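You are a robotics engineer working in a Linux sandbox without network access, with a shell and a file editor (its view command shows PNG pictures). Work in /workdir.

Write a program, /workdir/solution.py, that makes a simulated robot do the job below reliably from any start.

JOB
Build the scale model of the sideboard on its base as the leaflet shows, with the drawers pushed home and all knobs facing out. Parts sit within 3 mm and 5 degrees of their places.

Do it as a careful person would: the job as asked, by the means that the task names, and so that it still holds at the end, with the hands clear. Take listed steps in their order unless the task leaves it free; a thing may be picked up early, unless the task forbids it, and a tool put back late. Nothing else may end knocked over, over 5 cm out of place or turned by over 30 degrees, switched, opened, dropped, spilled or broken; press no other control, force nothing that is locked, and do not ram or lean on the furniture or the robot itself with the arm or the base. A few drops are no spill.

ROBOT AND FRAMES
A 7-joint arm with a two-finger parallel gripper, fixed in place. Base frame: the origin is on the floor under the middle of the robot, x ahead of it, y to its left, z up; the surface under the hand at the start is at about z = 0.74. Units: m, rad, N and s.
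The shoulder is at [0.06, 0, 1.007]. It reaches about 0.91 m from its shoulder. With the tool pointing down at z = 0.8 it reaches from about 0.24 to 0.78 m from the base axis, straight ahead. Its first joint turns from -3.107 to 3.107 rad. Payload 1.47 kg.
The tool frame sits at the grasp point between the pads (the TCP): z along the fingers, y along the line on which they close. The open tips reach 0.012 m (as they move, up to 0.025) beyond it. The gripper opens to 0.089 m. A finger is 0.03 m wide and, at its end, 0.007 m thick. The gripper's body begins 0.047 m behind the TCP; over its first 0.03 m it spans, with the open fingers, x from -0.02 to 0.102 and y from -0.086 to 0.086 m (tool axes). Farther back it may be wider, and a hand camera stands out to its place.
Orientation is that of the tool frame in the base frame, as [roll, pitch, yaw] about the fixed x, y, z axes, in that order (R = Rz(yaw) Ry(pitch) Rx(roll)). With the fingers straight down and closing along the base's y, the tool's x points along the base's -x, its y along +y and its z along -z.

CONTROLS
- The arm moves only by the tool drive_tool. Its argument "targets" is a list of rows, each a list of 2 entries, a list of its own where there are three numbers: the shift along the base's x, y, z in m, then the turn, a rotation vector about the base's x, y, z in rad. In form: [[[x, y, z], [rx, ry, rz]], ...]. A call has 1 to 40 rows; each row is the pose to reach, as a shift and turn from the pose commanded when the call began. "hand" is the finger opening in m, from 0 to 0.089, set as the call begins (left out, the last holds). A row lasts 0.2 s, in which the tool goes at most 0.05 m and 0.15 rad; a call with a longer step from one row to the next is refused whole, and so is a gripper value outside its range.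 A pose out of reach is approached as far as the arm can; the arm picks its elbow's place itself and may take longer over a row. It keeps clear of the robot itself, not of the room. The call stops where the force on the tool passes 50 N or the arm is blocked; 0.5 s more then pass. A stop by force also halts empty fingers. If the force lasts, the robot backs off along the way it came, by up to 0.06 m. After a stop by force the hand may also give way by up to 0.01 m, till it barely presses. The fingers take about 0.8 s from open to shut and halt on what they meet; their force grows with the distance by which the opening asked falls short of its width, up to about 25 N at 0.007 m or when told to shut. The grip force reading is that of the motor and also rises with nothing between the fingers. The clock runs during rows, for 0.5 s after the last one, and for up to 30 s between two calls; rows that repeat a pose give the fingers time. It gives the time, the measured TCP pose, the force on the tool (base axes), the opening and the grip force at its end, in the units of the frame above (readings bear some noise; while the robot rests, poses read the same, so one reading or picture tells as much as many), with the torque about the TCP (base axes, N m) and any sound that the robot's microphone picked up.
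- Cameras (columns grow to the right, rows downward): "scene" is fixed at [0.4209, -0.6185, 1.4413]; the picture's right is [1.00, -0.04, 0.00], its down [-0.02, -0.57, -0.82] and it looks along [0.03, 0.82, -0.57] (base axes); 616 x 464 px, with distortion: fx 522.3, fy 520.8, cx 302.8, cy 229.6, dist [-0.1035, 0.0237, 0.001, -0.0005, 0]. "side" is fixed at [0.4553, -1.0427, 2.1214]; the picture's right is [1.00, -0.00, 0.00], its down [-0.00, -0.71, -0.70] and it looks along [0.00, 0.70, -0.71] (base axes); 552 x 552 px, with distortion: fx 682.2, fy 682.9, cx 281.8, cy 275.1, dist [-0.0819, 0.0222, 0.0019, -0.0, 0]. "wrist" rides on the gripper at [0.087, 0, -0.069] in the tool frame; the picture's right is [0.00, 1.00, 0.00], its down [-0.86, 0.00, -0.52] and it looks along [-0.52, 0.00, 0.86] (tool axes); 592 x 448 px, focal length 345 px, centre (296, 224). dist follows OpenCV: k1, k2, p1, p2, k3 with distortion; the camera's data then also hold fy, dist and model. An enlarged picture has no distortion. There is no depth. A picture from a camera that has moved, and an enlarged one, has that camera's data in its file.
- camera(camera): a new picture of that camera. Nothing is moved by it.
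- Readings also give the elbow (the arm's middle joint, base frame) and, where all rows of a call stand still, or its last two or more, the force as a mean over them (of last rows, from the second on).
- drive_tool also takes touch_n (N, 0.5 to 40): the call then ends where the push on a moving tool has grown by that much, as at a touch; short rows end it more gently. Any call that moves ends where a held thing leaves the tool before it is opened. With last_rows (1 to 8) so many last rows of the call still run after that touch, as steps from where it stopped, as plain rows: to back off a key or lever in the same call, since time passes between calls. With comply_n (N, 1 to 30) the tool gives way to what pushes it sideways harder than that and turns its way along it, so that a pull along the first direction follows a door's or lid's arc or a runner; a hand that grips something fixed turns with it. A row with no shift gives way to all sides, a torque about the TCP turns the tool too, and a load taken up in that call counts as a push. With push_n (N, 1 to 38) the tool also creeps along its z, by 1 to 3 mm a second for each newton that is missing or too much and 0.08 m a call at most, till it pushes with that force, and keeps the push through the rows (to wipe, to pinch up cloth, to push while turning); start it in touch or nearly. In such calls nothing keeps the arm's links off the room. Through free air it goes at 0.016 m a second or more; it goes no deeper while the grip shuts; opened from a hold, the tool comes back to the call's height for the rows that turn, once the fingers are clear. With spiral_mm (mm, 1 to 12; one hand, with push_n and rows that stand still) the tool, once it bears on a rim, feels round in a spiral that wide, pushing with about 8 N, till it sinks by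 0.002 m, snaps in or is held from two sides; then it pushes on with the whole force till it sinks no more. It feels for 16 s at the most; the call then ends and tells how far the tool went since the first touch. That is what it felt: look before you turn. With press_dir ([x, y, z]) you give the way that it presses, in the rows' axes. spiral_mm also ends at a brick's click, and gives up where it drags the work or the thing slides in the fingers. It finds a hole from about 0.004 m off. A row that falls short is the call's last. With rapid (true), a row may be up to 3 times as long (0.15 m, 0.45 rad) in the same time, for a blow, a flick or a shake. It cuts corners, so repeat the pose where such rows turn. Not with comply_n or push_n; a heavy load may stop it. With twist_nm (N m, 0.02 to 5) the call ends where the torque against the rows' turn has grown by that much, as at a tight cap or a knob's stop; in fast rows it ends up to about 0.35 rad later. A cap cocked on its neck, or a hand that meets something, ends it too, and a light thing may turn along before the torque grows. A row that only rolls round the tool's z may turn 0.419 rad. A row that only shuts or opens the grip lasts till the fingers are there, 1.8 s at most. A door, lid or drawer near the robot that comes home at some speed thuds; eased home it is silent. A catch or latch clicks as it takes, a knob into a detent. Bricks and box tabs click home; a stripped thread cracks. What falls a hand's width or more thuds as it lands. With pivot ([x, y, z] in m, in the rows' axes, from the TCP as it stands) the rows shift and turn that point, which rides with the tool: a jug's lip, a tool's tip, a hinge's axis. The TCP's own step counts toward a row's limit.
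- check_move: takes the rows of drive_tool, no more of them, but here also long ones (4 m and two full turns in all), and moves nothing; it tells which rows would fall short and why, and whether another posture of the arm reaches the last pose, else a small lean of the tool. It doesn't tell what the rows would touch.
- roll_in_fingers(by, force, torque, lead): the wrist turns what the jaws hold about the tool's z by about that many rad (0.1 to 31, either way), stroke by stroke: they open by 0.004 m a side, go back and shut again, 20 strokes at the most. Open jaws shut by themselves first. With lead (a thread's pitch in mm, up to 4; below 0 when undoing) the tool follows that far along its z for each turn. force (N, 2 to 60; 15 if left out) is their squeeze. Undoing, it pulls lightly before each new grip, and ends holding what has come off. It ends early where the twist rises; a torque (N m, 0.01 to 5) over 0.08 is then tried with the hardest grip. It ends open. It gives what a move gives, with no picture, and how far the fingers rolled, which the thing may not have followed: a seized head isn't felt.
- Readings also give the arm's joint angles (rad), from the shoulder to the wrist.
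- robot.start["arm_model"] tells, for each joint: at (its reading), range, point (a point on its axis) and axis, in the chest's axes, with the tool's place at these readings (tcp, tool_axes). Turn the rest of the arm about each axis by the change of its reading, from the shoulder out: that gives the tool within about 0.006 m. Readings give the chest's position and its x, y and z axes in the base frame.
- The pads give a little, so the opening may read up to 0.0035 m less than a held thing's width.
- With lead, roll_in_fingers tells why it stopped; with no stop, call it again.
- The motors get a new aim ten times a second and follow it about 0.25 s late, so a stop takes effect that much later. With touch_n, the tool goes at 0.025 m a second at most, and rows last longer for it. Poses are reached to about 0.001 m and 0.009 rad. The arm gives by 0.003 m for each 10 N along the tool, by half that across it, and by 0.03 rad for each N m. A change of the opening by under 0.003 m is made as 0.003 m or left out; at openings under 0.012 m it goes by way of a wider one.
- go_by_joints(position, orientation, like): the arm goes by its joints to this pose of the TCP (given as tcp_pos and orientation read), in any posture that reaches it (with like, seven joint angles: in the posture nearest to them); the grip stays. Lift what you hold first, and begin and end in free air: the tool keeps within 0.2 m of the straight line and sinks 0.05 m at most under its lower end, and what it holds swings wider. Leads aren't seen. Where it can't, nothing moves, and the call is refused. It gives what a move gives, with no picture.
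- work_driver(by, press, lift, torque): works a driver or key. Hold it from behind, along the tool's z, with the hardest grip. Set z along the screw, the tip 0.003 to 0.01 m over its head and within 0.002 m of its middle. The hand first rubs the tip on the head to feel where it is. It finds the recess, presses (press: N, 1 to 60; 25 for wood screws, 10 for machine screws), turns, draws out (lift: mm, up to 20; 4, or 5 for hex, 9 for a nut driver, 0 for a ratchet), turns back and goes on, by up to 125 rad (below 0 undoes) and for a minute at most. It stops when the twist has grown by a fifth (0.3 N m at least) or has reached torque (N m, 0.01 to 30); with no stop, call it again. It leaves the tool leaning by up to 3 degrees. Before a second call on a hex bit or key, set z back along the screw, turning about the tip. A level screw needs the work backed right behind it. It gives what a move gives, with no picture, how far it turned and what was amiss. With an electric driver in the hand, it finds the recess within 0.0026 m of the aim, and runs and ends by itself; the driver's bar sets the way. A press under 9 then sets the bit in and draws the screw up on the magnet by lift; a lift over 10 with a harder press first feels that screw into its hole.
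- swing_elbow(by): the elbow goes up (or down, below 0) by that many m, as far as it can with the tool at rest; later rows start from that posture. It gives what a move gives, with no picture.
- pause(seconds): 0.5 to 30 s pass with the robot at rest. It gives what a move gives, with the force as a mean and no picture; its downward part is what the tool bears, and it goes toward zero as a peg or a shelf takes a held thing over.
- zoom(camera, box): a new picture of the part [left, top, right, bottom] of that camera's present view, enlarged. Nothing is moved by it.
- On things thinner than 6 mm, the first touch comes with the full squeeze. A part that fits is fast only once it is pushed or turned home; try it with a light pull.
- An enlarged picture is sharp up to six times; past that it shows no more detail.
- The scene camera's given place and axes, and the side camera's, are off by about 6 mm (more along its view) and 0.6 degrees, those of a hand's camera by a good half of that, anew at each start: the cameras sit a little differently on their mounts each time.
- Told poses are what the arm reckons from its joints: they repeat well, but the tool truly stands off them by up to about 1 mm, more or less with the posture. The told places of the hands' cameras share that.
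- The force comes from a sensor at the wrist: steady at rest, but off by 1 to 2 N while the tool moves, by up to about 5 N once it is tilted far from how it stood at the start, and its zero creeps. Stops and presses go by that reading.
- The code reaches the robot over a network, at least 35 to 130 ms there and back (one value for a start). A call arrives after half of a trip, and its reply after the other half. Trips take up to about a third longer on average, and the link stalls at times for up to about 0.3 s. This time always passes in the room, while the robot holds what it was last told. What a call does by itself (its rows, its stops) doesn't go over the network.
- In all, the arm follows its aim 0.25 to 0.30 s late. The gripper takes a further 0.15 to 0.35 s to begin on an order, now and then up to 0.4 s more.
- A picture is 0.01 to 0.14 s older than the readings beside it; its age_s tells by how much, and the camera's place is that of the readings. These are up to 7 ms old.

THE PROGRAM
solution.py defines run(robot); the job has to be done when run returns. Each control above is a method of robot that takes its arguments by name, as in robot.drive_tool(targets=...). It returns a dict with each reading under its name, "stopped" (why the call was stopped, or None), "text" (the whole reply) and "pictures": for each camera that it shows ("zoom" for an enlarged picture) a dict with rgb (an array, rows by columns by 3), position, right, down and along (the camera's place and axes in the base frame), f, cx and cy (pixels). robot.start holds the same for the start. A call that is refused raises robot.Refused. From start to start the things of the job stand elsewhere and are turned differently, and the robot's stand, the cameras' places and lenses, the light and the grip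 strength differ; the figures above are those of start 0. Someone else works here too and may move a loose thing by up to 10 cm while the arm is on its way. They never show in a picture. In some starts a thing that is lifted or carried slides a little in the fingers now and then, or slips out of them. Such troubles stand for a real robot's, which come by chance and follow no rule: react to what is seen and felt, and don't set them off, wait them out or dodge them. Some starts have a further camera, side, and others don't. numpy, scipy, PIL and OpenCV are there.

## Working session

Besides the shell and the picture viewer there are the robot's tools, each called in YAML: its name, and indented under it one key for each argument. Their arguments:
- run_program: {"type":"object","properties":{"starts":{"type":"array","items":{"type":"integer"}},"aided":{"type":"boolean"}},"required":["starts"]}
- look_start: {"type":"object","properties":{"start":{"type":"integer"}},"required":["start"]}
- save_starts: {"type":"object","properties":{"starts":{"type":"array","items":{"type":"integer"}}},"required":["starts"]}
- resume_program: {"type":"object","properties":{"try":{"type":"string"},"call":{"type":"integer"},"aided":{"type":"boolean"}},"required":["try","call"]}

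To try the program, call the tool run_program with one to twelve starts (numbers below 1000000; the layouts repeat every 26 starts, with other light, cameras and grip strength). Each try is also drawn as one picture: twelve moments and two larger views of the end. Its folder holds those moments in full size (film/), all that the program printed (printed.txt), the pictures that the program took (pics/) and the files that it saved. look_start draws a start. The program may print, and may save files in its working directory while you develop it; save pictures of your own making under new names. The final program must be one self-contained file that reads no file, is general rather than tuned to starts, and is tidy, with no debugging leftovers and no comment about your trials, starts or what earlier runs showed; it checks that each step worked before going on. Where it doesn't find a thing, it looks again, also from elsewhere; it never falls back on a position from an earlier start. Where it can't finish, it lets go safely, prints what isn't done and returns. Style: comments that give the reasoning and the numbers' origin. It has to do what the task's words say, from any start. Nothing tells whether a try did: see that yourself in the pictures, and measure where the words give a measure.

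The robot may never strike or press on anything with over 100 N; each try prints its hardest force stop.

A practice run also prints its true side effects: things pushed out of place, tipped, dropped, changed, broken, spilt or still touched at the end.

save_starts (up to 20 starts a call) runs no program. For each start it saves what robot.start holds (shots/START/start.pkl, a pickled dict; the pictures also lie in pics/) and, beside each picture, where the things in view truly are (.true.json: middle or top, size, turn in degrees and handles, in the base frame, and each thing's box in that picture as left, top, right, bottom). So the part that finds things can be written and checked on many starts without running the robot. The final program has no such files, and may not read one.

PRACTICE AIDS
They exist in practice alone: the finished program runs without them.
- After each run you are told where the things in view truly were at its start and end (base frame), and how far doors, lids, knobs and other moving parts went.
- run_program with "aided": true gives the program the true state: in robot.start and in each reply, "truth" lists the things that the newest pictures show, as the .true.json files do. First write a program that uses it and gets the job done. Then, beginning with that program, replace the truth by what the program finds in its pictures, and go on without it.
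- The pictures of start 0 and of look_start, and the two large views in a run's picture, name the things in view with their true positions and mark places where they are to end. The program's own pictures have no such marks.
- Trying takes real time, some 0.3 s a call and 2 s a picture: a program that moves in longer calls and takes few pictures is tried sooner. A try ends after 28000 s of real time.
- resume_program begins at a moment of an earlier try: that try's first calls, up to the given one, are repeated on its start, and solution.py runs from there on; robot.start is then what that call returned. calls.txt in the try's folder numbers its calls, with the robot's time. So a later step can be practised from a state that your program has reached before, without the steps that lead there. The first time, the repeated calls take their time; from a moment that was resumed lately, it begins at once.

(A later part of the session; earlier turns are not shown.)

```bash
cd /workdir; cat src/e_bench.py
```

```text
# ---------------------------------------------------------------------------- the bench

BENCH_TOP = Solids.of([block(3000, 3000, (TABLE - 100, TABLE))])
ON_BENCH = pose(TABLE * Z)
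# Along and across the base, this covers all of the bench that the arm reaches.
WORK_AREA = (-750, 800), (-350, 480)


class Part(Thing):
    """A part of the kit, or a holder."""

    def __init__(self, kind, frame):
        super().__init__(kind.shape, frame, kind)
        self.seated = self.strayed = False


def resting(shape, turn=np.eye(4)):
    """The pose of the shape, turned so, on the bench top under the robot's origin."""
    return shifted(turn, (TABLE - shape.solids.at(turn).span(Z)[0]) * Z)


def levelled(kind, frame):
    """The pose, made level if a board lies nearly so, and set on the bench if it nearly touches it."""
    if kind in BOARDS and abs(frame[2, 1]) > np.cos(np.radians(2.5)):
        frame = turned(frame, frame[:3, 3], np.cross(frame[:3, 1], Z) * frame[2, 1], np.degrees(1))
    sunk = TABLE - kind.shape.solids.at(frame).span(Z)[0]
    return shifted(frame, sunk * Z * (sunk > -1.5))


def redness(views, points, blockers):
    """(R - G) / (R + G) at each point: below 0 on the green bench, about 0.2 on the dark wood."""
    total = sum(view.colours(points) * view.shows(points, blockers)[:, None] for view in views)
    return (total[:, 0] - total[:, 1]) / (total[:, 0] + total[:, 1] + 1)


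class Bench:
    """What stands where, and the looks by which it is found out."""

    def __init__(self, arm):
        self.arm, self.base, self.fixtures, self.holders, self.parts = arm, None, [], [], []
        self.green = self.top = None
        self.cameras = [Camera(arm.robot, name) for name in arm.robot.start["pictures"] if name != "wrist"]

    def things(self, *without):
        return [thing for thing in self.fixtures + self.holders + self.parts if thing not in without]

    def obstacles(self, *without):
        return BENCH_TOP + solids_of(self.things(*without))

    def holder_of(self, part):
        return next((holder for holder in self.holders if holder.solids().gap(part.solids()) < 2), None)

    def at_hand(self, kind):
        """The loose parts of a kind, without those that another lies on."""
        def clear_of(part, other):
            lifted = part.shape.solids.at(shifted(part.frame, 6 * Z))
            return other is part or lifted.gap(other.solids()) > min(0, part.solids().gap(other.solids())) - 2

        loose = [part for part in self.parts if part.kind is kind and not part.seated]
        return [part for part in loose if all(clear_of(part, other) for other in loose)] or loose

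    def move_to_view(self, point, away, **choices):
        obstacles = self.obstacles()
        self.arm.travel(self.arm.view_poses(point, away, obstacles, **choices)[0], obstacles, opening=WIDEST)

    def look_at(self, point, away, points=(), **choices):
        self.move_to_view(point, away, **choices)
        return self.arm.look(points)

    def watch(self, points, margin=15.0):
        """A view of the points from each fixed camera."""
        return [View(camera.picture(camera.whole.told, points, margin), camera.lens, self.arm.solids())
                for camera in self.cameras]

    def sweep(self, bearings, radius):
        """Pictures straight down from 0.6 m above the bench, well above all that stands on it."""
        tools = [self.arm.joints.from_polar([bearing, radius, TABLE + 490, 0, 0, -31.1]) for bearing in bearings]
        if distance(tools[-1], self.arm.at) < distance(tools[0], self.arm.at):
            tools.reverse()
        views = []
        for tool in tools:
            self.arm.travel(tool, self.obstacles(), opening=WIDEST)
            views.append(self.arm.look())
        return views

    def detect(self, plan, shape, rest, count, known, headings=360, plausible=lambda frame: True):
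        """Up to count good fits of the shape that overlap neither each other nor the known things."""
        blockers, spread = solids_of(known), leeway(6, 6, 0.7, 0.3, 0.3, 4)
        fits = []
        for guess in plan.candidates(shape, rest, 3 + 2 * count, headings):
            # From above, a drawer looks much the same whichever way it is turned.
            for turn in (0, 90, 180, 270) if shape is DRAWER.shape else (0,):
                start = turned(guess, guess[:3, 3], Z, turn)
                fits.append(refine(plan.views, shape, start, spread, blockers, reaches=(6, 3, 2)))
        found = []
        for fit in sorted(fits, key=lambda fit: -fit.evidence):
            solids = shape.solids.at(fit.frame)
            if len(found) < count and fit.score > 0.62 and solids.gap(blockers) > -4 and plausible(fit.frame):
                found.append(fit)
                blockers += solids
        return found

    def find_base(self, views):
        def fits_from(guess):
            # Until the camera's seat is known the views disagree, so each is fitted by itself.
            return [refine([view], BASE, guess, leeway(6, 6, 3, 0.3, 0.3, 4), Solids(), reaches=(8, 5, 3, 2))
                    for view in views]

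        guesses = Plan(views, np.eye(4), (-300, 850), (-850, 850)).candidates(BASE, pose(BASE_TOP * Z), 5, 180)
        fits = max(map(fits_from, guesses), key=lambda fits: sum(fit.evidence for fit in fits))
        best = max(fits, key=lambda fit: fit.evidence)
        if best.evidence < 25:
            raise Trouble("the base is not to be seen")
        frame = pose((*best.frame[:2, 3], BASE_TOP)) @ spin(Z, heading(best.frame[:3, 0]))
        self.base = Thing(BASE, frame if frame[:2, 1] @ frame[:2, 3] > 0 else frame @ spin(Z, 180))

    def calibrate(self, views):
        """Fits the base, which is level and at a known height, together with the camera's seat.

        It takes views from near and far, with the hand turned as it will be at work. The seat is
        off by up to 10 mm, too far for the edges to draw it in. So the base is first found in
        each view by itself: the shift of the camera that makes these agree is the first guess.
        """
        lens, base = self.arm.camera.lens, self.base
        lens.offset = np.eye(4)
        rows, places, close_ups = [np.r_[0, 0, 0, 3 * Z]], [3 * BASE_TOP], []
        for x, away, roll, slant in ((0, 330, 0, 0), (-90, 240, 90, 31), (0, 240, 0, 31), (90, 240, -90, 31)):
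            view = self.look_at(apply(base.frame, (x, 0, 0)), away, rolls=(roll, 0), slants=(slant, 15))
            fit = locate([view], BASE, base.frame, leeway(24, 24, 12, 0, 0, 1), leeway(5, 5, 5, 0.3, 0.3, 1),
                         Solids(), step=2.0)
            close_ups.append(view)
            if fit.score > 0.7:
                rows += list(np.c_[-view.told[:3, :3], np.eye(3)])
                places += list(fit.frame[:3, 3])
        guess = np.linalg.lstsq(np.r_[rows, 0.1 * np.eye(6)[:3]], np.r_[places, 0, 0, 0], rcond=None)[0]
        lens.offset = pose(guess[:3])
        fit = refine(views + close_ups, BASE, pose((*guess[3:5], BASE_TOP), turn_of(base.frame)),
                     leeway(8, 8, 0.3, 0.05, 0.05, 2), Solids(), reaches=(6, 4, 3, 2, 1, 0.6), calibrate=True)
        if fit.score < 0.75:
            lens.offset = np.eye(4)
            raise Trouble("the base does not fit its pictures")
        base.frame = fit.frame

    def find_leaflet(self, views):
        """It stands somewhere behind the base and matters only as an obstacle."""
        def fit_from(frame, span):
            return locate(views, LEAFLET, frame, leeway(span, span, 0, 0, 0, span / 3.5), leeway(8, 8, 1, 0.5, 0.5, 3),
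                          Solids(), step=5.0)

        guesses = [self.base.frame @ pose((x, y, TABLE - BASE_TOP)) for x in (-160, 0, 160) for y in (180, 330)]
        fits = [fit_from(fit_from(guess, 80).frame, 30) for guess in guesses]
        best = max(fits, key=lambda fit: fit.shown * (fit.score - 0.4))
        return [Thing(LEAFLET, best.frame)] if best.score > 0.45 else []

    def map_top(self, views):
        """Notes where the bare green top shows, on a 10 mm grid; its hull is the bench's outline."""
        grid = np.array(list(itertools.product(range(-700, 700, 10), range(-400, 300, 10), [TABLE - BASE_TOP])))
        points = apply(self.base.frame, grid)
        red = redness(views, points, Solids())
        green = (red < np.percentile(red, 15) / 2).reshape(140, 70).astype(np.uint8)
        green = cv2.morphologyEx(green, cv2.MORPH_OPEN, np.ones((3, 3))).ravel() > 0
        self.top = cv2.convexHull(points[green, :2].astype(np.float32))
        # It will be bare, too, where the loose parts and their shadows are now.
        covered = solids_of(self.parts).grown(30.0).contain(points) & [self.inside(point) > 0 for point in points]
        self.green = points[green | covered, :2]

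    def inside(self, point):
        """How far the point lies within the bench's outline."""
        return cv2.pointPolygonTest(self.top, (float(point[0]), float(point[1])), True)

    def bare_spots(self, size, part):
        """Poses, square to the base, on patches of this size that are free for the part; the handiest first."""
        scaled = 2 * self.green @ self.base.frame[:2, :2] / size
        filled = cKDTree(scaled).query_ball_point(scaled, 1.0, p=np.inf, return_length=True)
        patch, things, taken = Solids.of([block(*size, (TABLE, TABLE + 50))]), solids_of(self.things(part)), []
        for k in np.argsort(np.abs(np.linalg.norm(self.green - self.arm.joints.shoulder[:2], axis=1) - 520)):
            if filled[k] >= 0.97 * filled.max() and all(np.linalg.norm(scaled[k] - other) > 0.85 for other in taken):
                spot = pose((*self.green[k], 0)) @ spin(Z, heading(self.base.frame[:3, 0]))
                if patch.at(spot).gap(things) > 5:
                    taken.append(scaled[k])
                    yield spot

    def find_kit(self, views):
        """The holders and the loose parts, roughly. Until stock is taken, a holder counts as full."""
        plan = Plan(views, self.base.frame, *WORK_AREA)
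        holders, parts = [], []
        for kind in (TRAY, BOARD_RACK, WALL_RACK):
            found = self.detect(plan, kind.full, ON_BENCH, 1, self.fixtures + holders, 360 if kind is TRAY else 180)
            if not found:
                raise Trouble(f"the {kind.name} is not to be seen")
            holders.append(Part(kind, found[0].frame))
            holders[-1].shape = kind.full

        def dark(frame):
            return np.median(redness(views, apply(frame, np.linspace((-170, 0, 6), (170, 0, 6), 30)), Solids())) > 0.06

        for kind, count, options in ((PLANK, 2, {"headings": 180, "plausible": dark}), (DRAWER, 3, {})):
            known = self.fixtures + holders + parts
            found = self.detect(plan, kind.shape, resting(kind.shape), count, known, **options)
            if len(found) < count:
                raise Trouble(f"a {kind.name} is not to be seen")
            parts += [Part(kind, fit.frame) for fit in found]
        self.holders, self.parts = holders, parts

    def take_stock(self, thing):
        """Looks down on a holder from three sides and tells which part stands in which spot."""
        holder = thing.kind
        spots = np.array([spot[:3, 3] for spot in holder.spots])
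        along = np.eye(3)[np.ptp(spots, axis=0).argmax()]
        top = holder.full.solids.span(Z)[1] * Z
        corners = thing.solids().corners()
        views = [self.look_at(apply(thing.frame, top + offset * along), 230, corners) for offset in (-90, 0, 90)]
        thing.frame = refine(views, holder.full, thing.frame, leeway(3, 3, 0.5, 0.2, 0.2, 1), self.obstacles(thing),
                             reaches=(3, 2, 1)).frame
        fits = {}
        for k, spot in enumerate(holder.spots):
            blockers = Shape.joined(holder.members[:k + 1] + holder.members[k + 2:]).solids.at(thing.frame)
            for kind in set(holder.kinds):
                # Uprights may lean in their slots, about their feet.
                foot = thing.frame @ spot @ pose(kind.shape.solids.span(Z)[0] * Z)
                spans = leeway(1, 1, 0, 0, 4 * (holder is WALL_RACK), 0)
                turns = (0,) if any(turn[2, 2] > 0 for turn in kind.alike[1:]) else (0, 180)
                fits[k, kind] = max((locate(views, kind.shape, thing.frame @ spot @ spin(Z, turn), spans,
                                            leeway(2, 2, 0.5, 2, 2, 1), blockers, foot) for turn in turns),
                                    key=lambda fit: fit.evidence)
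        kinds = max(itertools.permutations(holder.kinds),
                    key=lambda order: sum(fits[entry].evidence for entry in enumerate(order)))
        thing.shape = holder.shape
        self.parts += [Part(kind, fits[k, kind].frame) for k, kind in enumerate(kinds)]

    def settle(self, camera, views):
        """Corrects a fixed camera's pose by what the hand camera has found; gives whether that worked."""
        things = [thing for thing in self.things() if thing.shape is not LEAFLET]
        whole, told = Shape.joined([(thing.shape, thing.frame) for thing in things]), camera.whole.told
        # It is told to within about 6 mm and 0.6 degrees; the search covers three times that.
        fit = locate(views, whole, np.eye(4), leeway(0, 0, 0, 2, 2, 2), leeway(6, 6, 12, 0.5, 0.5, 0.5),
                     self.obstacles(*things), told, step=4.0)
        camera.lens.offset = inverse(told) @ inverse(fit.frame) @ told
        return fit.score > 0.6

    def survey(self):
        """Finds everything; while something is missing, pictures from other places are added."""
        views, calibrated = [], False
        for bearings, radius in ((range(-90, 109, 33), 560), (range(-75, 106, 30), 420), (range(-80, 101, 20), 640)):
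            views += self.sweep(bearings, radius)
            try:
                if not calibrated:
                    self.find_base(views)
                    self.fixtures = [self.base] + self.find_leaflet(views)
                    self.calibrate(views)
                    self.fixtures = [self.base] + (self.find_leaflet(views) or self.fixtures[1:])
                    calibrated = True
                self.find_kit(views)
                self.map_top(views)
                break
            except Trouble as trouble:
                missing = trouble
        else:
            raise missing
        outline = solids_of([self.base] + self.holders).corners()
        watched = []
        for holder in sorted(self.holders, key=lambda holder: heading(holder.frame[:3, 3])):
            self.take_stock(holder)
            watched.append(self.watch(outline, 30.0))
        self.cameras = [camera for camera, views in zip(self.cameras, zip(*watched)) if self.settle(camera, views)]

    def review(self):
        """Looks at the whole model; gives whether all that was seated is still there. What has gone counts as loose."""
        middle, corners = apply(self.base.frame, 50 * Z), self.base.solids().grown(50.0).corners()
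        views = self.watch(corners) + [self.look_at(middle, 330, rolls=(135, -135, 90, -90, 0), slants=(31, 15))]
        seated = [part for part in self.parts if part.seated]
        for part in seated:
            fit = refine(views, part.shape, part.frame, leeway(1, 1, 1, 1, 1, 1), self.obstacles(part))
            print(f"  review {part.kind.name} {fit.score:.2f} {fit.shown:.0f}")  # DEV
            # Parts in place score 0.7 and more; empty places get up to 0.6 from their neighbours' edges.
            part.seated = fit.score > 0.6 or fit.shown < 30
        return all(part.seated for part in seated)

    def follow_holder(self, views, holder, missing):
        """Finds a holder anew, since it is loose, and moves its parts with it."""
        moving = [holder] + [part for part in self.parts if self.holder_of(part) is holder]
        whole = Shape.joined([(thing.shape, inverse(holder.frame) @ thing.frame)
                              for thing in moving if thing is not missing])
        known = self.things(missing, *moving)
        fit = refine(views, whole, holder.frame, leeway(3, 3, 0.3, 0.1, 0.1, 2), solids_of(known), reaches=(4, 2, 1))
        if fit.score < 0.6:
            plan = Plan(views, holder.frame @ spin(Z, -60), (-300, 300), (-300, 300))
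            fit = next(iter(self.detect(plan, whole, ON_BENCH, 1, known, 120)), Fit(holder.frame))
        change = fit.frame @ inverse(holder.frame)
        for thing in moving:
            thing.frame = change @ thing.frame

    def remeasure(self, views, middle, part, *unseen):
        """Measures the loose parts that this one may have knocked; an upright leans in its slot by up to 9 degrees."""
        for other in self.parts:
            if other is not part and not other.seated and np.linalg.norm(other.frame[:3, 3] - middle) < 100:
                foot = other.frame @ pose(other.shape.solids.span(Z)[0] * Z)
                spans = leeway(3, 3, 0, 0, 12 * (other.kind in (END, DIVIDER)), 0)
                fit = locate(views, other.shape, other.frame, spans, leeway(2, 2, 0.5, 1, 2, 2),
                             self.obstacles(other, *unseen), foot)
                if fit.score > 0.6:
                    other.frame = fit.frame

    def room_for(self, part):
        """Gives a test of whether the part could lie at a pose, if it may overlap others by so much."""
        # It may stand in a holder's slot, reach 3.4 mm into the model's grooves, and push loose parts aside.
        loose = [other for other in self.parts if other is not part and not other.seated]
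        solid = self.obstacles(part, *self.holders, *loose)
        taken = sum((other.kind.body.solids.at(other.frame).grown(1.5) for other in loose), solids_of(self.holders))

        def test(frame, overlap=6.0):
            return (self.inside(frame[:3, 3]) > 0 and not taken.contain(frame[None, :3, 3])[0]
                    and part.kind.body.solids.at(frame).gap(solid, 0.0) > -overlap)

        return test

    def recognise(self, views, part, guesses):
        """Takes the best of the guesses at the part's body, tried each way round; gives whether one fits."""
        kind, blockers, spread, room = part.kind, self.obstacles(part), leeway(4, 4, 4, 6, 6, 6), self.room_for(part)

        def best_first(fits, overlap):
            borne = [fit for fit in fits if kind.shape.solids.at(fit.frame).gap(blockers) < 5]
            return sorted((fit for fit in borne if room(fit.frame, overlap)), key=lambda fit: -fit.evidence)

        swaps = {tuple(np.abs(turn).round().ravel()): turn for turn in kind.mistakes()}.values()
        bodies = best_first((refine(views, kind.body, guess @ turn, spread, blockers, reaches=(8, 5, 2, 1))
                             for guess in [part.frame, *guesses] if room(guess, 12.0) for turn in swaps), 9.0)
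        fits = best_first((refine(views, kind.shape, body.frame @ turn, spread, blockers, reaches=(6, 3, 2, 1, 0.6))
                           for body in bodies[:3] for turn in kind.mistakes()), 5.0)
        stay = refine(views, kind.shape, part.frame, spread / 4, blockers)
        # A few edges fit by chance almost anywhere, so a new pose needs about a whole view's worth.
        # Where its other ways round look the same, it keeps the one it had.
        best = max([stay] + [fit for fit in fits if fit.evidence > 50],
                   key=lambda fit: fit.evidence + 30 * (fit is stay))
        print("  recognised", [(round(float(f.score), 2), round(f.shown), f.frame[:3, 3].round().tolist()) for f in [stay] + fits[:3]])  # DEV
        if best.score < 0.7:
            return False
        part.frame = levelled(kind, best.frame)
        return True

    def flat_guesses(self, plan, kind):
        """Likely poses of a part that lies on the bench, or flat on a holder, on the base or on the model."""
        thinnest_first = sorted(zip(kind.size, (spin(Y, 90), spin(X, 90), UPRIGHT)), key=lambda side: side[0])
        rests = [resting(kind.body, turn) for _, turn in thinnest_first[:1 if kind is PLANK else 3]]
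        guesses = [guess for rest in rests for guess in plan.candidates(kind.body, rest, 10, 180)]
        bearers, underside = self.obstacles().grown(4.0), -kind.size.min() / 2 * Z
        for thing in [self.base, *self.holders[:1], *[part for part in self.parts if part.seated][:1]]:
            raised = plan.candidates(kind.body, shifted(rests[0], (thing.solids().span(Z)[1] - TABLE) * Z), 25, 180)
            guesses += [guess for guess in raised if bearers.contain(guess[None, :3, 3] + underside)[0]][:6]
        return guesses

    def search_near(self, views, part, middle):
        """Brings the things round the middle up to date, then looks for the part among the edges that are left."""
        for holder in self.holders:
            if np.linalg.norm(holder.frame[:3, 3] - middle) < 200:
                self.follow_holder(views, holder, part)
        self.remeasure(views, middle, part, part)
        strays, room = Strays(views, middle, self.things(part)), self.room_for(part)
        guesses = self.flat_guesses(Plan(views, pose(middle), (-300, 300), (-300, 300)), part.kind)
        for span in (70, 150):
            low, high = np.r_[middle[:2] - span, TABLE], middle + (span, span, 75)
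            guesses += strays.poses(part.kind.body, low, high, room)[:8]
        found = self.recognise(views, part, guesses)
        if found:
            self.remeasure(views, part.frame[:3, 3], part)
        return found

    def look_about(self, middle):
        """Six views of a spot from places far apart, and those of the fixed cameras."""
        arm = self.arm
        tools = arm.view_poses(middle, 300, self.obstacles())
        chosen, views = tools[:1], []
        while len(chosen) < min(6, len(tools)):
            chosen.append(max(tools, key=lambda tool: min(distance(tool @ MOUNT, other @ MOUNT) for other in chosen)))
        for tool in sorted(chosen, key=lambda tool: arm.joints.polar(tool)[3]):
            arm.travel(tool, self.obstacles(), opening=WIDEST)
            # The arm may hide the spot from the fixed cameras, so they look at the start and at the end.
            views += [arm.look()] + (self.watch(middle, 170.0) if not views else [])
        return views + self.watch(middle, 170.0)

    def find_again(self, part, spot):
        """Looks for a part that has fallen or been moved: round the spot first, then all over the bench."""
        part.strayed = True
        for radius in (560, 420, 640, None):
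            over_base = self.base.solids().gap(Solids(np.eye(3), spot, (0, 0, 500))) < 0
            middle = np.r_[spot[:2], 45 + (BASE_TOP if over_base else TABLE)]
            if self.search_near(self.look_about(middle), part, middle):
                return
            if radius:
                views = self.sweep(range(-84, 109, 16), radius)
                self.recognise(views, part, self.flat_guesses(Plan(views, self.base.frame, *WORK_AREA), part.kind))
                spot = part.frame[:3, 3]
        raise Trouble(f"the {part.kind.name} is lost")
```

```bash
cd /workdir; sed -n 1,370p src/f_job.py
```

```text
# ---------------------------------------------------------------------------- planning

def way_out(tool):
    """The steepest way up that runs along the pads."""
    way = Z - tool[2, 1] * tool[:3, 1]
    return way / np.linalg.norm(way)


def rolled(tool, side, degrees):
    """The wide open hand turned about the fingertip on one side, so that the other one goes down."""
    return turned(tool, apply(tool, (0, side * WIDEST / 2, tip_reach(WIDEST))), tool[:3, 0], -side * degrees)


class Move:
    """A part, the grasp on it, and the pose in which it is to be let go at a place."""

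    def __init__(self, part, grasp, place, goal, cost, raising=None):
        self.part, self.grasp, self.place, self.goal, self.cost, self.raising = part, grasp, place, goal, cost, raising
        self.tool, self.opening, self.depth = grasp.tool, grasp.opening, grasp.depth
        if raising:
            self.tool, self.opening = inverse(part.frame) @ raising.start, raising.opening


class Raising:
    """How a lying board is taken by an edge that has room under it, with the tool steeper than the board by a swing.

    Shutting the fingers clamps it between the upper tip and the lower pad, whose tip is so far under the
    edge. As the tool goes on to the end, the board swings up about its opposite edge into the pose in frame.
    """

    def __init__(self, frame, grasp, swing, under):
        up, normal = frame[:3, :3] @ grasp.up, frame[:3, 1] * np.sign(frame[2, 1])
        axis, edge = np.cross(up, normal), apply(frame, grasp.point) - 2 * normal
        gap = (under * np.sin(np.radians(swing)) + 4) / np.cos(np.radians(swing))
        level = shifted(frame @ grasp.tool, (grasp.depth - under) * up + gap / 2 * normal)
        self.start = turned(level, edge, axis, swing)
        self.frame = turned(frame, edge - grasp.lever * up, axis, swing)
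        self.opening, self.end = gap + 7, self.frame @ grasp.tool


class Drag:
    """A part, the tool's pose on it as the fingertips bear on it, and the pose that it is dragged to."""

    opening, depth, raising = 0.0, 5.0, None

    def __init__(self, part, tool, end):
        self.part, self.tool, self.end = part, inverse(part.frame) @ tool, end


def toppled(part):
    """The part's pose once nothing props it up: on the bench, on the face that is lowest now."""
    # A door that lies on its knob stays as it is.
    if part.solids().span(Z)[0] < TABLE + 1 and part.solids().span(Z)[1] < TABLE + 16 and part.kind is DOOR:
        return part.frame
    ups = np.r_[part.frame[:3, :3].T, -part.frame[:3, :3].T]
    up = ups[np.argmax(ups[:, 2] / np.tile(part.kind.size, 2))]
    turn = pose(turn=Rotation.align_vectors([Z], [up])[0].as_rotvec()) @ pose(turn=turn_of(part.frame))
    return pose(part.frame[:3, 3] * (1, 1, 0)) @ resting(part.kind.body, turn)


@contextlib.contextmanager
def supposing(part, frame):
    """Lets the planner see the part at another pose for a while."""
    kept, part.frame = part.frame, frame
    try:
        yield
    finally:
        part.frame = kept


class Planner:
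    """Works out, without moving, how the hand can bring a part to its place."""

    def __init__(self, joints, bench):
        self.joints, self.bench, self.tried = joints, bench, []

    def doubt(self, tool):
        """A cost for coming back to where the hand has been for this part; three visits rule the spot out."""
        visits = sum(np.exp(-(distance(tool, other) / 30) ** 2 - (angle_between(tool, other) / 20) ** 2)
                     for other in self.tried)
        return visits if visits < 2.2 else np.inf

    def crowding(self, tool, openings, obstacles, way=-Z, stroke=0.0):
        """0 if the hand is free to come here along the way and to leave upwards; it grows as room gets short."""
        # Leaning by more than about 65 degrees, the wrist would come down to the bench.
        if tool[2, 2] > -0.4 or min(map(self.joints.spare_reach, (tool, shifted(tool, -way * (stroke + 20))))) < 2:
            return np.inf
        body, least = sum((fingers(opening) for opening in openings), HAND_BODY), 5.0
        for shift in (0 * Z, 10 * way_out(tool), 25 * way_out(tool), -way * stroke / 2):
            least = body.at(shifted(tool, shift)).gap(obstacles, least)
            if least < 0.6:
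                return np.inf
        return 0.3 * max(0.0, 3 - least) if self.joints.forearm(tool).gap(obstacles, 10.0) > 5 else np.inf

    def effort(self, tool, *surroundings):
        crowding = self.crowding(tool, *surroundings)
        return crowding if crowding == np.inf else crowding + self.joints.strain(tool)

    def effort_at(self, place, tool, grasp, obstacles):
        """The least effort of delivering to the place, and how far short of it the part is let go."""
        for short in place.shorts:
            effort = self.effort(shifted(tool, -short * place.way), (grasp.width, grasp.release), obstacles,
                                 place.way, place.stroke - short)
            if effort < np.inf:
                break
        return effort, short

    def raising(self, part, grasp, obstacles):
        """The least effort of raising a board into the grasp, and the way to do it."""
        up, best = part.frame[:3, :3] @ grasp.up, (np.inf, None)
        # The edge may be up to 7 degrees below the opposite one, and 30 degrees off level.
        if (not grasp.lever or not -0.12 < up[2] < 0.95 or abs(np.cross(up, part.frame[:3, 1])[2]) > 0.5
                or apply(part.frame, grasp.point)[2] < TABLE + 9):
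            return best
        # The clamp holds up to twice the pads' angle of friction, about 65 degrees. It draws the board in a little.
        for (cost, swing), share in itertools.product(((1.5, 20), (1.8, 35), (2.3, 48), (3.3, 58)), (0.75, 0.5)):
            way = Raising(part.frame, grasp, swing, share * grasp.depth)
            cost += 3 * (0.75 - share) + self.doubt(way.start)
            for tool, opening in ((way.start, way.opening), (way.end, grasp.width)):
                if cost < best[0]:
                    cost += self.effort(tool, (opening,), obstacles)
            if cost < best[0] and part.kind.body.solids.at(way.frame).gap(obstacles) > -4:
                best = cost, way
        return best

    def direct(self, parts, places, limit=np.inf):
        """The easiest move of one of the parts to one of the places, or None."""
        best = None
        for part in parts if places else ():
            obstacles = self.bench.obstacles(part)
            for grasp in itertools.takewhile(lambda grasp: grasp.cost < limit, part.kind.grasps):
                tool = part.frame @ grasp.tool
                taking, raising = self.effort(tool, (grasp.width, grasp.opening), obstacles), None
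                if taking == np.inf:
                    taking, raising = self.raising(part, grasp, obstacles)
                else:
                    taking += self.doubt(tool)
                for place, turn in itertools.product(places if taking < limit else (), part.kind.alike):
                    cost = grasp.cost + taking + place.cost
                    if cost < limit:
                        cost += self.effort_at(place, place.frame @ turn @ grasp.closed, grasp, obstacles)[0]
                    if cost < limit:
                        best, limit = Move(part, grasp, place, place.frame @ turn, cost, raising), cost
        return best

    def cost_from(self, part, frame, places, limit):
        """What it would cost to move the part on to one of the places if it lay at this pose."""
        with supposing(part, frame):
            move = self.direct([part], places, limit)
        return move.cost if move else np.inf

    def ledges(self, part):
        """Places on top of the racks at which a lying board's upper edge juts out by 22 mm."""
        places, racks = [], [holder for holder in self.bench.holders if holder.kind is not TRAY]
        faces = (0, 180) if part.kind is DOOR else (0,)
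        for rack, turn in itertools.product(racks, (0, 90, 180, 270)):
            x, y, z = rack.shape.solids.at(spin(Z, turn)).corners().max((0, 1))
            for along, face in itertools.product((0, 50 - x, x - 50) if x > y else (0,), faces):
                frame = rack.frame @ spin(Z, turn) @ pose((along, y - 22.5, z + 2)) @ spin(Y, face) @ FACE_UP
                if part.shape.solids.at(frame).gap(self.bench.obstacles(part, rack)) > 5:
                    places.append(Place(part.kind, frame, -Z, 8, (0, 1.5, 3), rack, bare=True))
        return places

    def spots(self, part):
        """Places where a part can be set down, in groups, the handiest first."""
        kind, groups = part.kind, []
        others = [other.frame for other in self.bench.parts if other is not part]
        for holder in self.bench.holders:
            spots = [holder.frame @ spot @ inverse(resting(holder.kind.kinds[0].shape)) for spot in holder.kind.spots]
            free = [spot for spot in spots if all(np.linalg.norm((spot - other)[:2, 3]) > 12 for other in others)]
            for rests in ([UPRIGHT] * (kind in holder.kind.kinds), holder.kind.sideways.get(kind, [])):
                groups.append([Place(kind, spot @ spin(Z, turn) @ resting(kind.shape, rest), -Z, 18, holder=holder)
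                               for spot, turn, rest in itertools.product(free, (0, 180), rests)])
        # A plank only finds room along the bench.
        side = 0.8 * np.linalg.norm(kind.size) + 15
        patch, turns = ((390, 70), [0]) if kind is PLANK else ((side, side), range(0, 360, 45))
        bare = list(itertools.islice(self.bench.bare_spots(patch, part), 8))
        groups += [[Place(kind, spot @ spin(Z, turn) @ resting(kind.shape, rest), -Z, 8, (0, 5), bare=True)
                    for spot, turn in itertools.product(bare, turns)] for rest in kind.rests]
        groups += [self.ledges(part)] if kind in BOARDS else []
        return sorted(filter(None, groups), key=lambda spots: spots[0].frame[2, 2] < 0.9)

    def stages(self, part, place):
        """Those of the spots from which the part can get on to the place, by way of the handier ones if need be."""
        goals = [place]
        for spots in self.spots(part):
            for spot in spots:
                spot.cost = 1 + self.cost_from(part, spot.frame, goals, 3.0 if spot.frame[2, 2] > 0.9 else 20.0)
            stages = [spot for spot in spots if spot.cost < np.inf]
            goals += stages
            yield stages

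    def way_down(self, part, grasp, held, place):
        """The stage at which a part that is held so is best set down, and its pose there; or None."""
        obstacles = self.bench.obstacles(part)
        for stages in self.stages(part, place):
            options = [(stage, stage.frame @ turn) for stage in stages for turn in part.kind.alike]
            costs = [stage.cost + self.effort_at(stage, goal @ inverse(held), grasp, obstacles)[0]
                     for stage, goal in options]
            if min(costs, default=np.inf) < np.inf:
                return options[np.argmin(costs)]
        return None

    def drag_to(self, part, shift):
        """The straight drag by this shift, or None if something is in the way."""
        others, end = solids_of(self.bench.things(part)), shifted(part.frame, shift)
        room = min(part.solids().gap(others) - 1.0, 4.0)
        if (part.shape.solids.at(shifted(toppled(part), shift)).gap(others) <= 0 or self.bench.inside(end[:3, 3]) <= 25
                or any(part.shape.solids.at(at).gap(others, 5.0) <= room for at in line(part.frame, end, 10.0))):
            return None
        # Where the hand cannot get at its middle, it is pulled by a point 6 mm inside its leading edge.
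        to_edge = shift / np.abs(2 * shift @ part.frame[:3, :3] / part.kind.size).max()
        changes = [pose(share * shift) for share in (0.25, 0.5, 0.75, 1)]
        for ahead in (0 * Z, to_edge - 6 * shift / np.linalg.norm(shift)):
            tool = self.press_on(part, part.frame[:3, 3] + ahead, -Z, changes)
            if tool is not None:
                return Drag(part, tool, end)
        return None

    def drag(self, parts, places):
        """The best drag of one of the parts to where it can go straight to one of the places, or None."""
        ways = [(self.bench.base.frame @ spin(Z, angle))[:3, 0] for angle in range(-90, 270, 45)]
        best, limit = None, 20.0
        for length, part, way in itertools.product((30, 45, 65, 90, 120, 160), parts, ways):
            cost = length / 25
            drag = cost < limit and self.drag_to(part, length * way)
            if drag:
                # It must also do if the part lags 10 mm behind the fingers.
                cost += self.cost_from(part, shifted(toppled(part), (length - 10) * way), places, limit - cost)
                best, limit = (drag, cost) if cost < limit else (best, limit)
        return best

    def press_on(self, part, point, way, changes):
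        """The easiest pose in which the shut fingertips, coming along the way towards the point, meet
        the part, and from which the hand is free to make the changes of pose; or None."""
        obstacles, best, limit = self.bench.obstacles(part).grown(1.5), None, np.inf
        leans, turns = (0, -15, 15, -30, 30, -45, 45), (0, 90, 180, 270, 45, 135, 225, 315)
        for lean, turn, axis in itertools.product(leans, turns, (X, Y)):
            cost = abs(lean) / 20 + (axis is Y) + turn % 90 / 45
            if cost >= limit:
                continue
            tool = spin(Z, heading(part.frame[:3, 0]) + turn) @ spin(X, 180) @ spin(axis, lean)
            corners = fingers(0.0).at(tool).corners().reshape(-1, 3)
            tip = corners[corners[:, 2] < corners[:, 2].min() + 0.5].mean(0)
            tool = touching(shifted(tool, point - tip), way, part.solids())
            cost += self.doubt(tool)
            for change in [np.eye(4), *changes]:
                if cost < limit:
                    cost += self.effort(change @ tool, (0.0,), obstacles)
            if cost < limit:
                best, limit = tool, cost
        return best

    def next_step(self, parts, place):
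        """A move to the place, or else a move or a drag that leads towards one; None if there is none.

        The hand turns a part by a quarter turn at most, so one that has fallen over may take several moves.
        """
        goals, step = [place], self.direct(parts, [place])
        for stages in self.stages(parts[0], place) if step is None else ():
            goals += stages
            step = self.direct(parts, stages)
            if step:
                break
        return step or self.drag(parts, goals)


# ---------------------------------------------------------------------------- the job

class Builder:
    """Picks parts up and puts them in their places."""

    def __init__(self, arm, bench):
        self.arm, self.bench, self.planner = arm, bench, Planner(arm.joints, bench)
        # The part in the hand, the grasp on it, its pose in the tool frame and where it came from.
        self.part = self.grasp = self.held = self.origin = None

    def loaded(self):
        """Whether something keeps the fingers from closing as far as they were told to."""
        return self.part is not None and self.arm.opening > self.grasp.squeeze + 1.5

    def holding(self):
        """Whether the fingers have the part where they were meant to have it."""
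        return self.loaded() and abs(self.arm.opening - self.grasp.width) < 2.0

    # ------------------------------------------------------------------------ seeing

    def look_round(self, part, place, frame):
        """Views of the part, at about this pose, and its place; also the hand's error against the place.

        The arm's own idea of its pose is off by up to 1 mm, differently in each posture, and the
        fixed cameras' by as much. So each view is first shifted to agree with the things round
        the place. The fixed cameras matter: the hand's camera sees a pinched board edge on.
        """
        points = (part.shape.solids.at(frame) + part.shape.solids.at(place.frame)).corners()
        guides = [place.holder] if place.holder else [self.bench.base] + [
            wall for wall in self.bench.parts if wall.seated and wall.kind in (END, DIVIDER)]
        guide = Shape.joined([(thing.shape, inverse(place.frame) @ thing.frame) for thing in guides])
        blockers = self.bench.obstacles(part, *guides) + part.shape.solids.at(frame)
        views, errors = [self.arm.look(points)] + self.bench.watch(points), []
        for view in views:
            fit = refine([view], guide, place.frame, leeway(1, 1, 0.3, 0.03, 0.03, 0.15), blockers)
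            if place.holder and fit.score < 0.8:
                # A holder is loose, and gives way by some mm when a board is raised against it.
                moved = locate([view], guide, place.frame, leeway(10, 10, 0, 0, 0, 4),
                               leeway(2, 2, 0.3, 0.03, 0.03, 1), blockers)
                fit = moved if moved.score > fit.score + 0.1 else fit
            errors.append(place.frame @ inverse(fit.frame) if fit.score > 0.6 else np.eye(4))
            view.told = errors[-1] @ view.told
        views[0].robot = views[0].robot.at(errors[0])
        return views, errors[0]

    def other_way(self, views, part, fit):
        """The turn by which a part that has fallen is another way round than in the fit, and the better fit; or Nones.

        What tells its ways round apart may have been hidden while it lay. Chance gives a wrong way
        up to 10 more evidence, so a lead of 12 is asked for.
        """
        best, lead = (None, None), max(fit.evidence, 20) + 12
        for turn in part.kind.mistakes() if part.strayed else ():
            other = refine(views, part.shape, fit.frame @ turn, leeway(3, 3, 3, 2, 2, 2), self.bench.obstacles(part),
                           reaches=(5, 2, 1, 0.6))
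            if other.evidence > lead and angle_between(part.kind.nearest(turn, UPRIGHT), UPRIGHT) > 1:
                best, lead = (turn, other), other.evidence
        return best

    def look_in_hand(self, place):
        """Measures how the part sits between the pads; gives the shift of the place, as the arm reckons."""
        part = self.part
        if not self.holding():
            raise Trouble(f"the {part.kind.name} has slipped in the fingers")
        views, error = self.look_round(part, place, self.arm.at @ self.held)
        tool, others = error @ self.arm.at, self.bench.obstacles(part)
        pivot = tool @ pose((tip_reach(self.grasp.width) - self.grasp.depth / 2) * Z)
        spread = leeway(1.0, 0.7, 1.0, 0.7, 1.0, 0.7)
        fit = refine(views, part.shape, tool @ self.held, spread, others, pivot)
        # Flat between the pads, it can only slide along them and turn about their normal.
        # Pinched at a slant, it may also skew.
        flat = inverse(self.grasp.flat)
        searches = [(self.held, leeway(10, 0, 10, 0, 15, 0), 1.0), (self.held, leeway(6, 0, 6, 12, 8, 8), 2.0),
                    (flat, leeway(10, 0, 10, 0, 15, 0), 1.0), (flat, leeway(26, 0, 26, 0, 60, 0), 2.0)]
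        for held, spans, step in searches:
            if spans is searches[0][1] or fit.score < 0.7:
                slid = locate(views, part.shape, tool @ held, spans, step * spread, others, pivot, step)
                # A wide search finds a few edges by chance, at a pose in which the others are hidden.
                fit = slid if slid.score > fit.score + 0.03 * step ** 2 and (step == 1.0 or slid.evidence > 12) else fit
        turn, other = self.other_way(views, part, fit)
        if other:
            self.held, self.origin.frame = inverse(tool) @ other.frame, self.origin.frame @ turn
            raise Trouble(f"the {part.kind.name} is another way round than it seemed")
        if fit.score < 0.55:
            raise Trouble(f"the {part.kind.name} does not sit in the hand as it should")
        self.held = inverse(tool) @ fit.frame
        return inverse(error)

    def come_over(self, step):
        """Goes over the step's part and measures it from there; gives whether it lies as was planned for."""
        arm, part, before = self.arm, step.part, step.part.frame
        tool = before @ step.tool
        hover = arm.joints.within_reach(shifted(tool, (step.depth + 35) * way_out(tool)))
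        stations = [hover]
        if part.kind is PLANK and abs(before[2, 0]) < 0.5:
            # Its ends are out of sight from the middle.
            stations.insert(0, arm.joints.within_reach(shifted(hover, 150 * hover[:3, 0] * (1, 1, 0) + 70 * Z)))
        views = []
        for station in stations:
            arm.travel(station, self.bench.obstacles(), opening=step.opening)
            views.append(arm.look(part.solids().corners()))
        # One view tells height and tilt less well than they are known, so at first these are held.
        fit = Fit(before)
```

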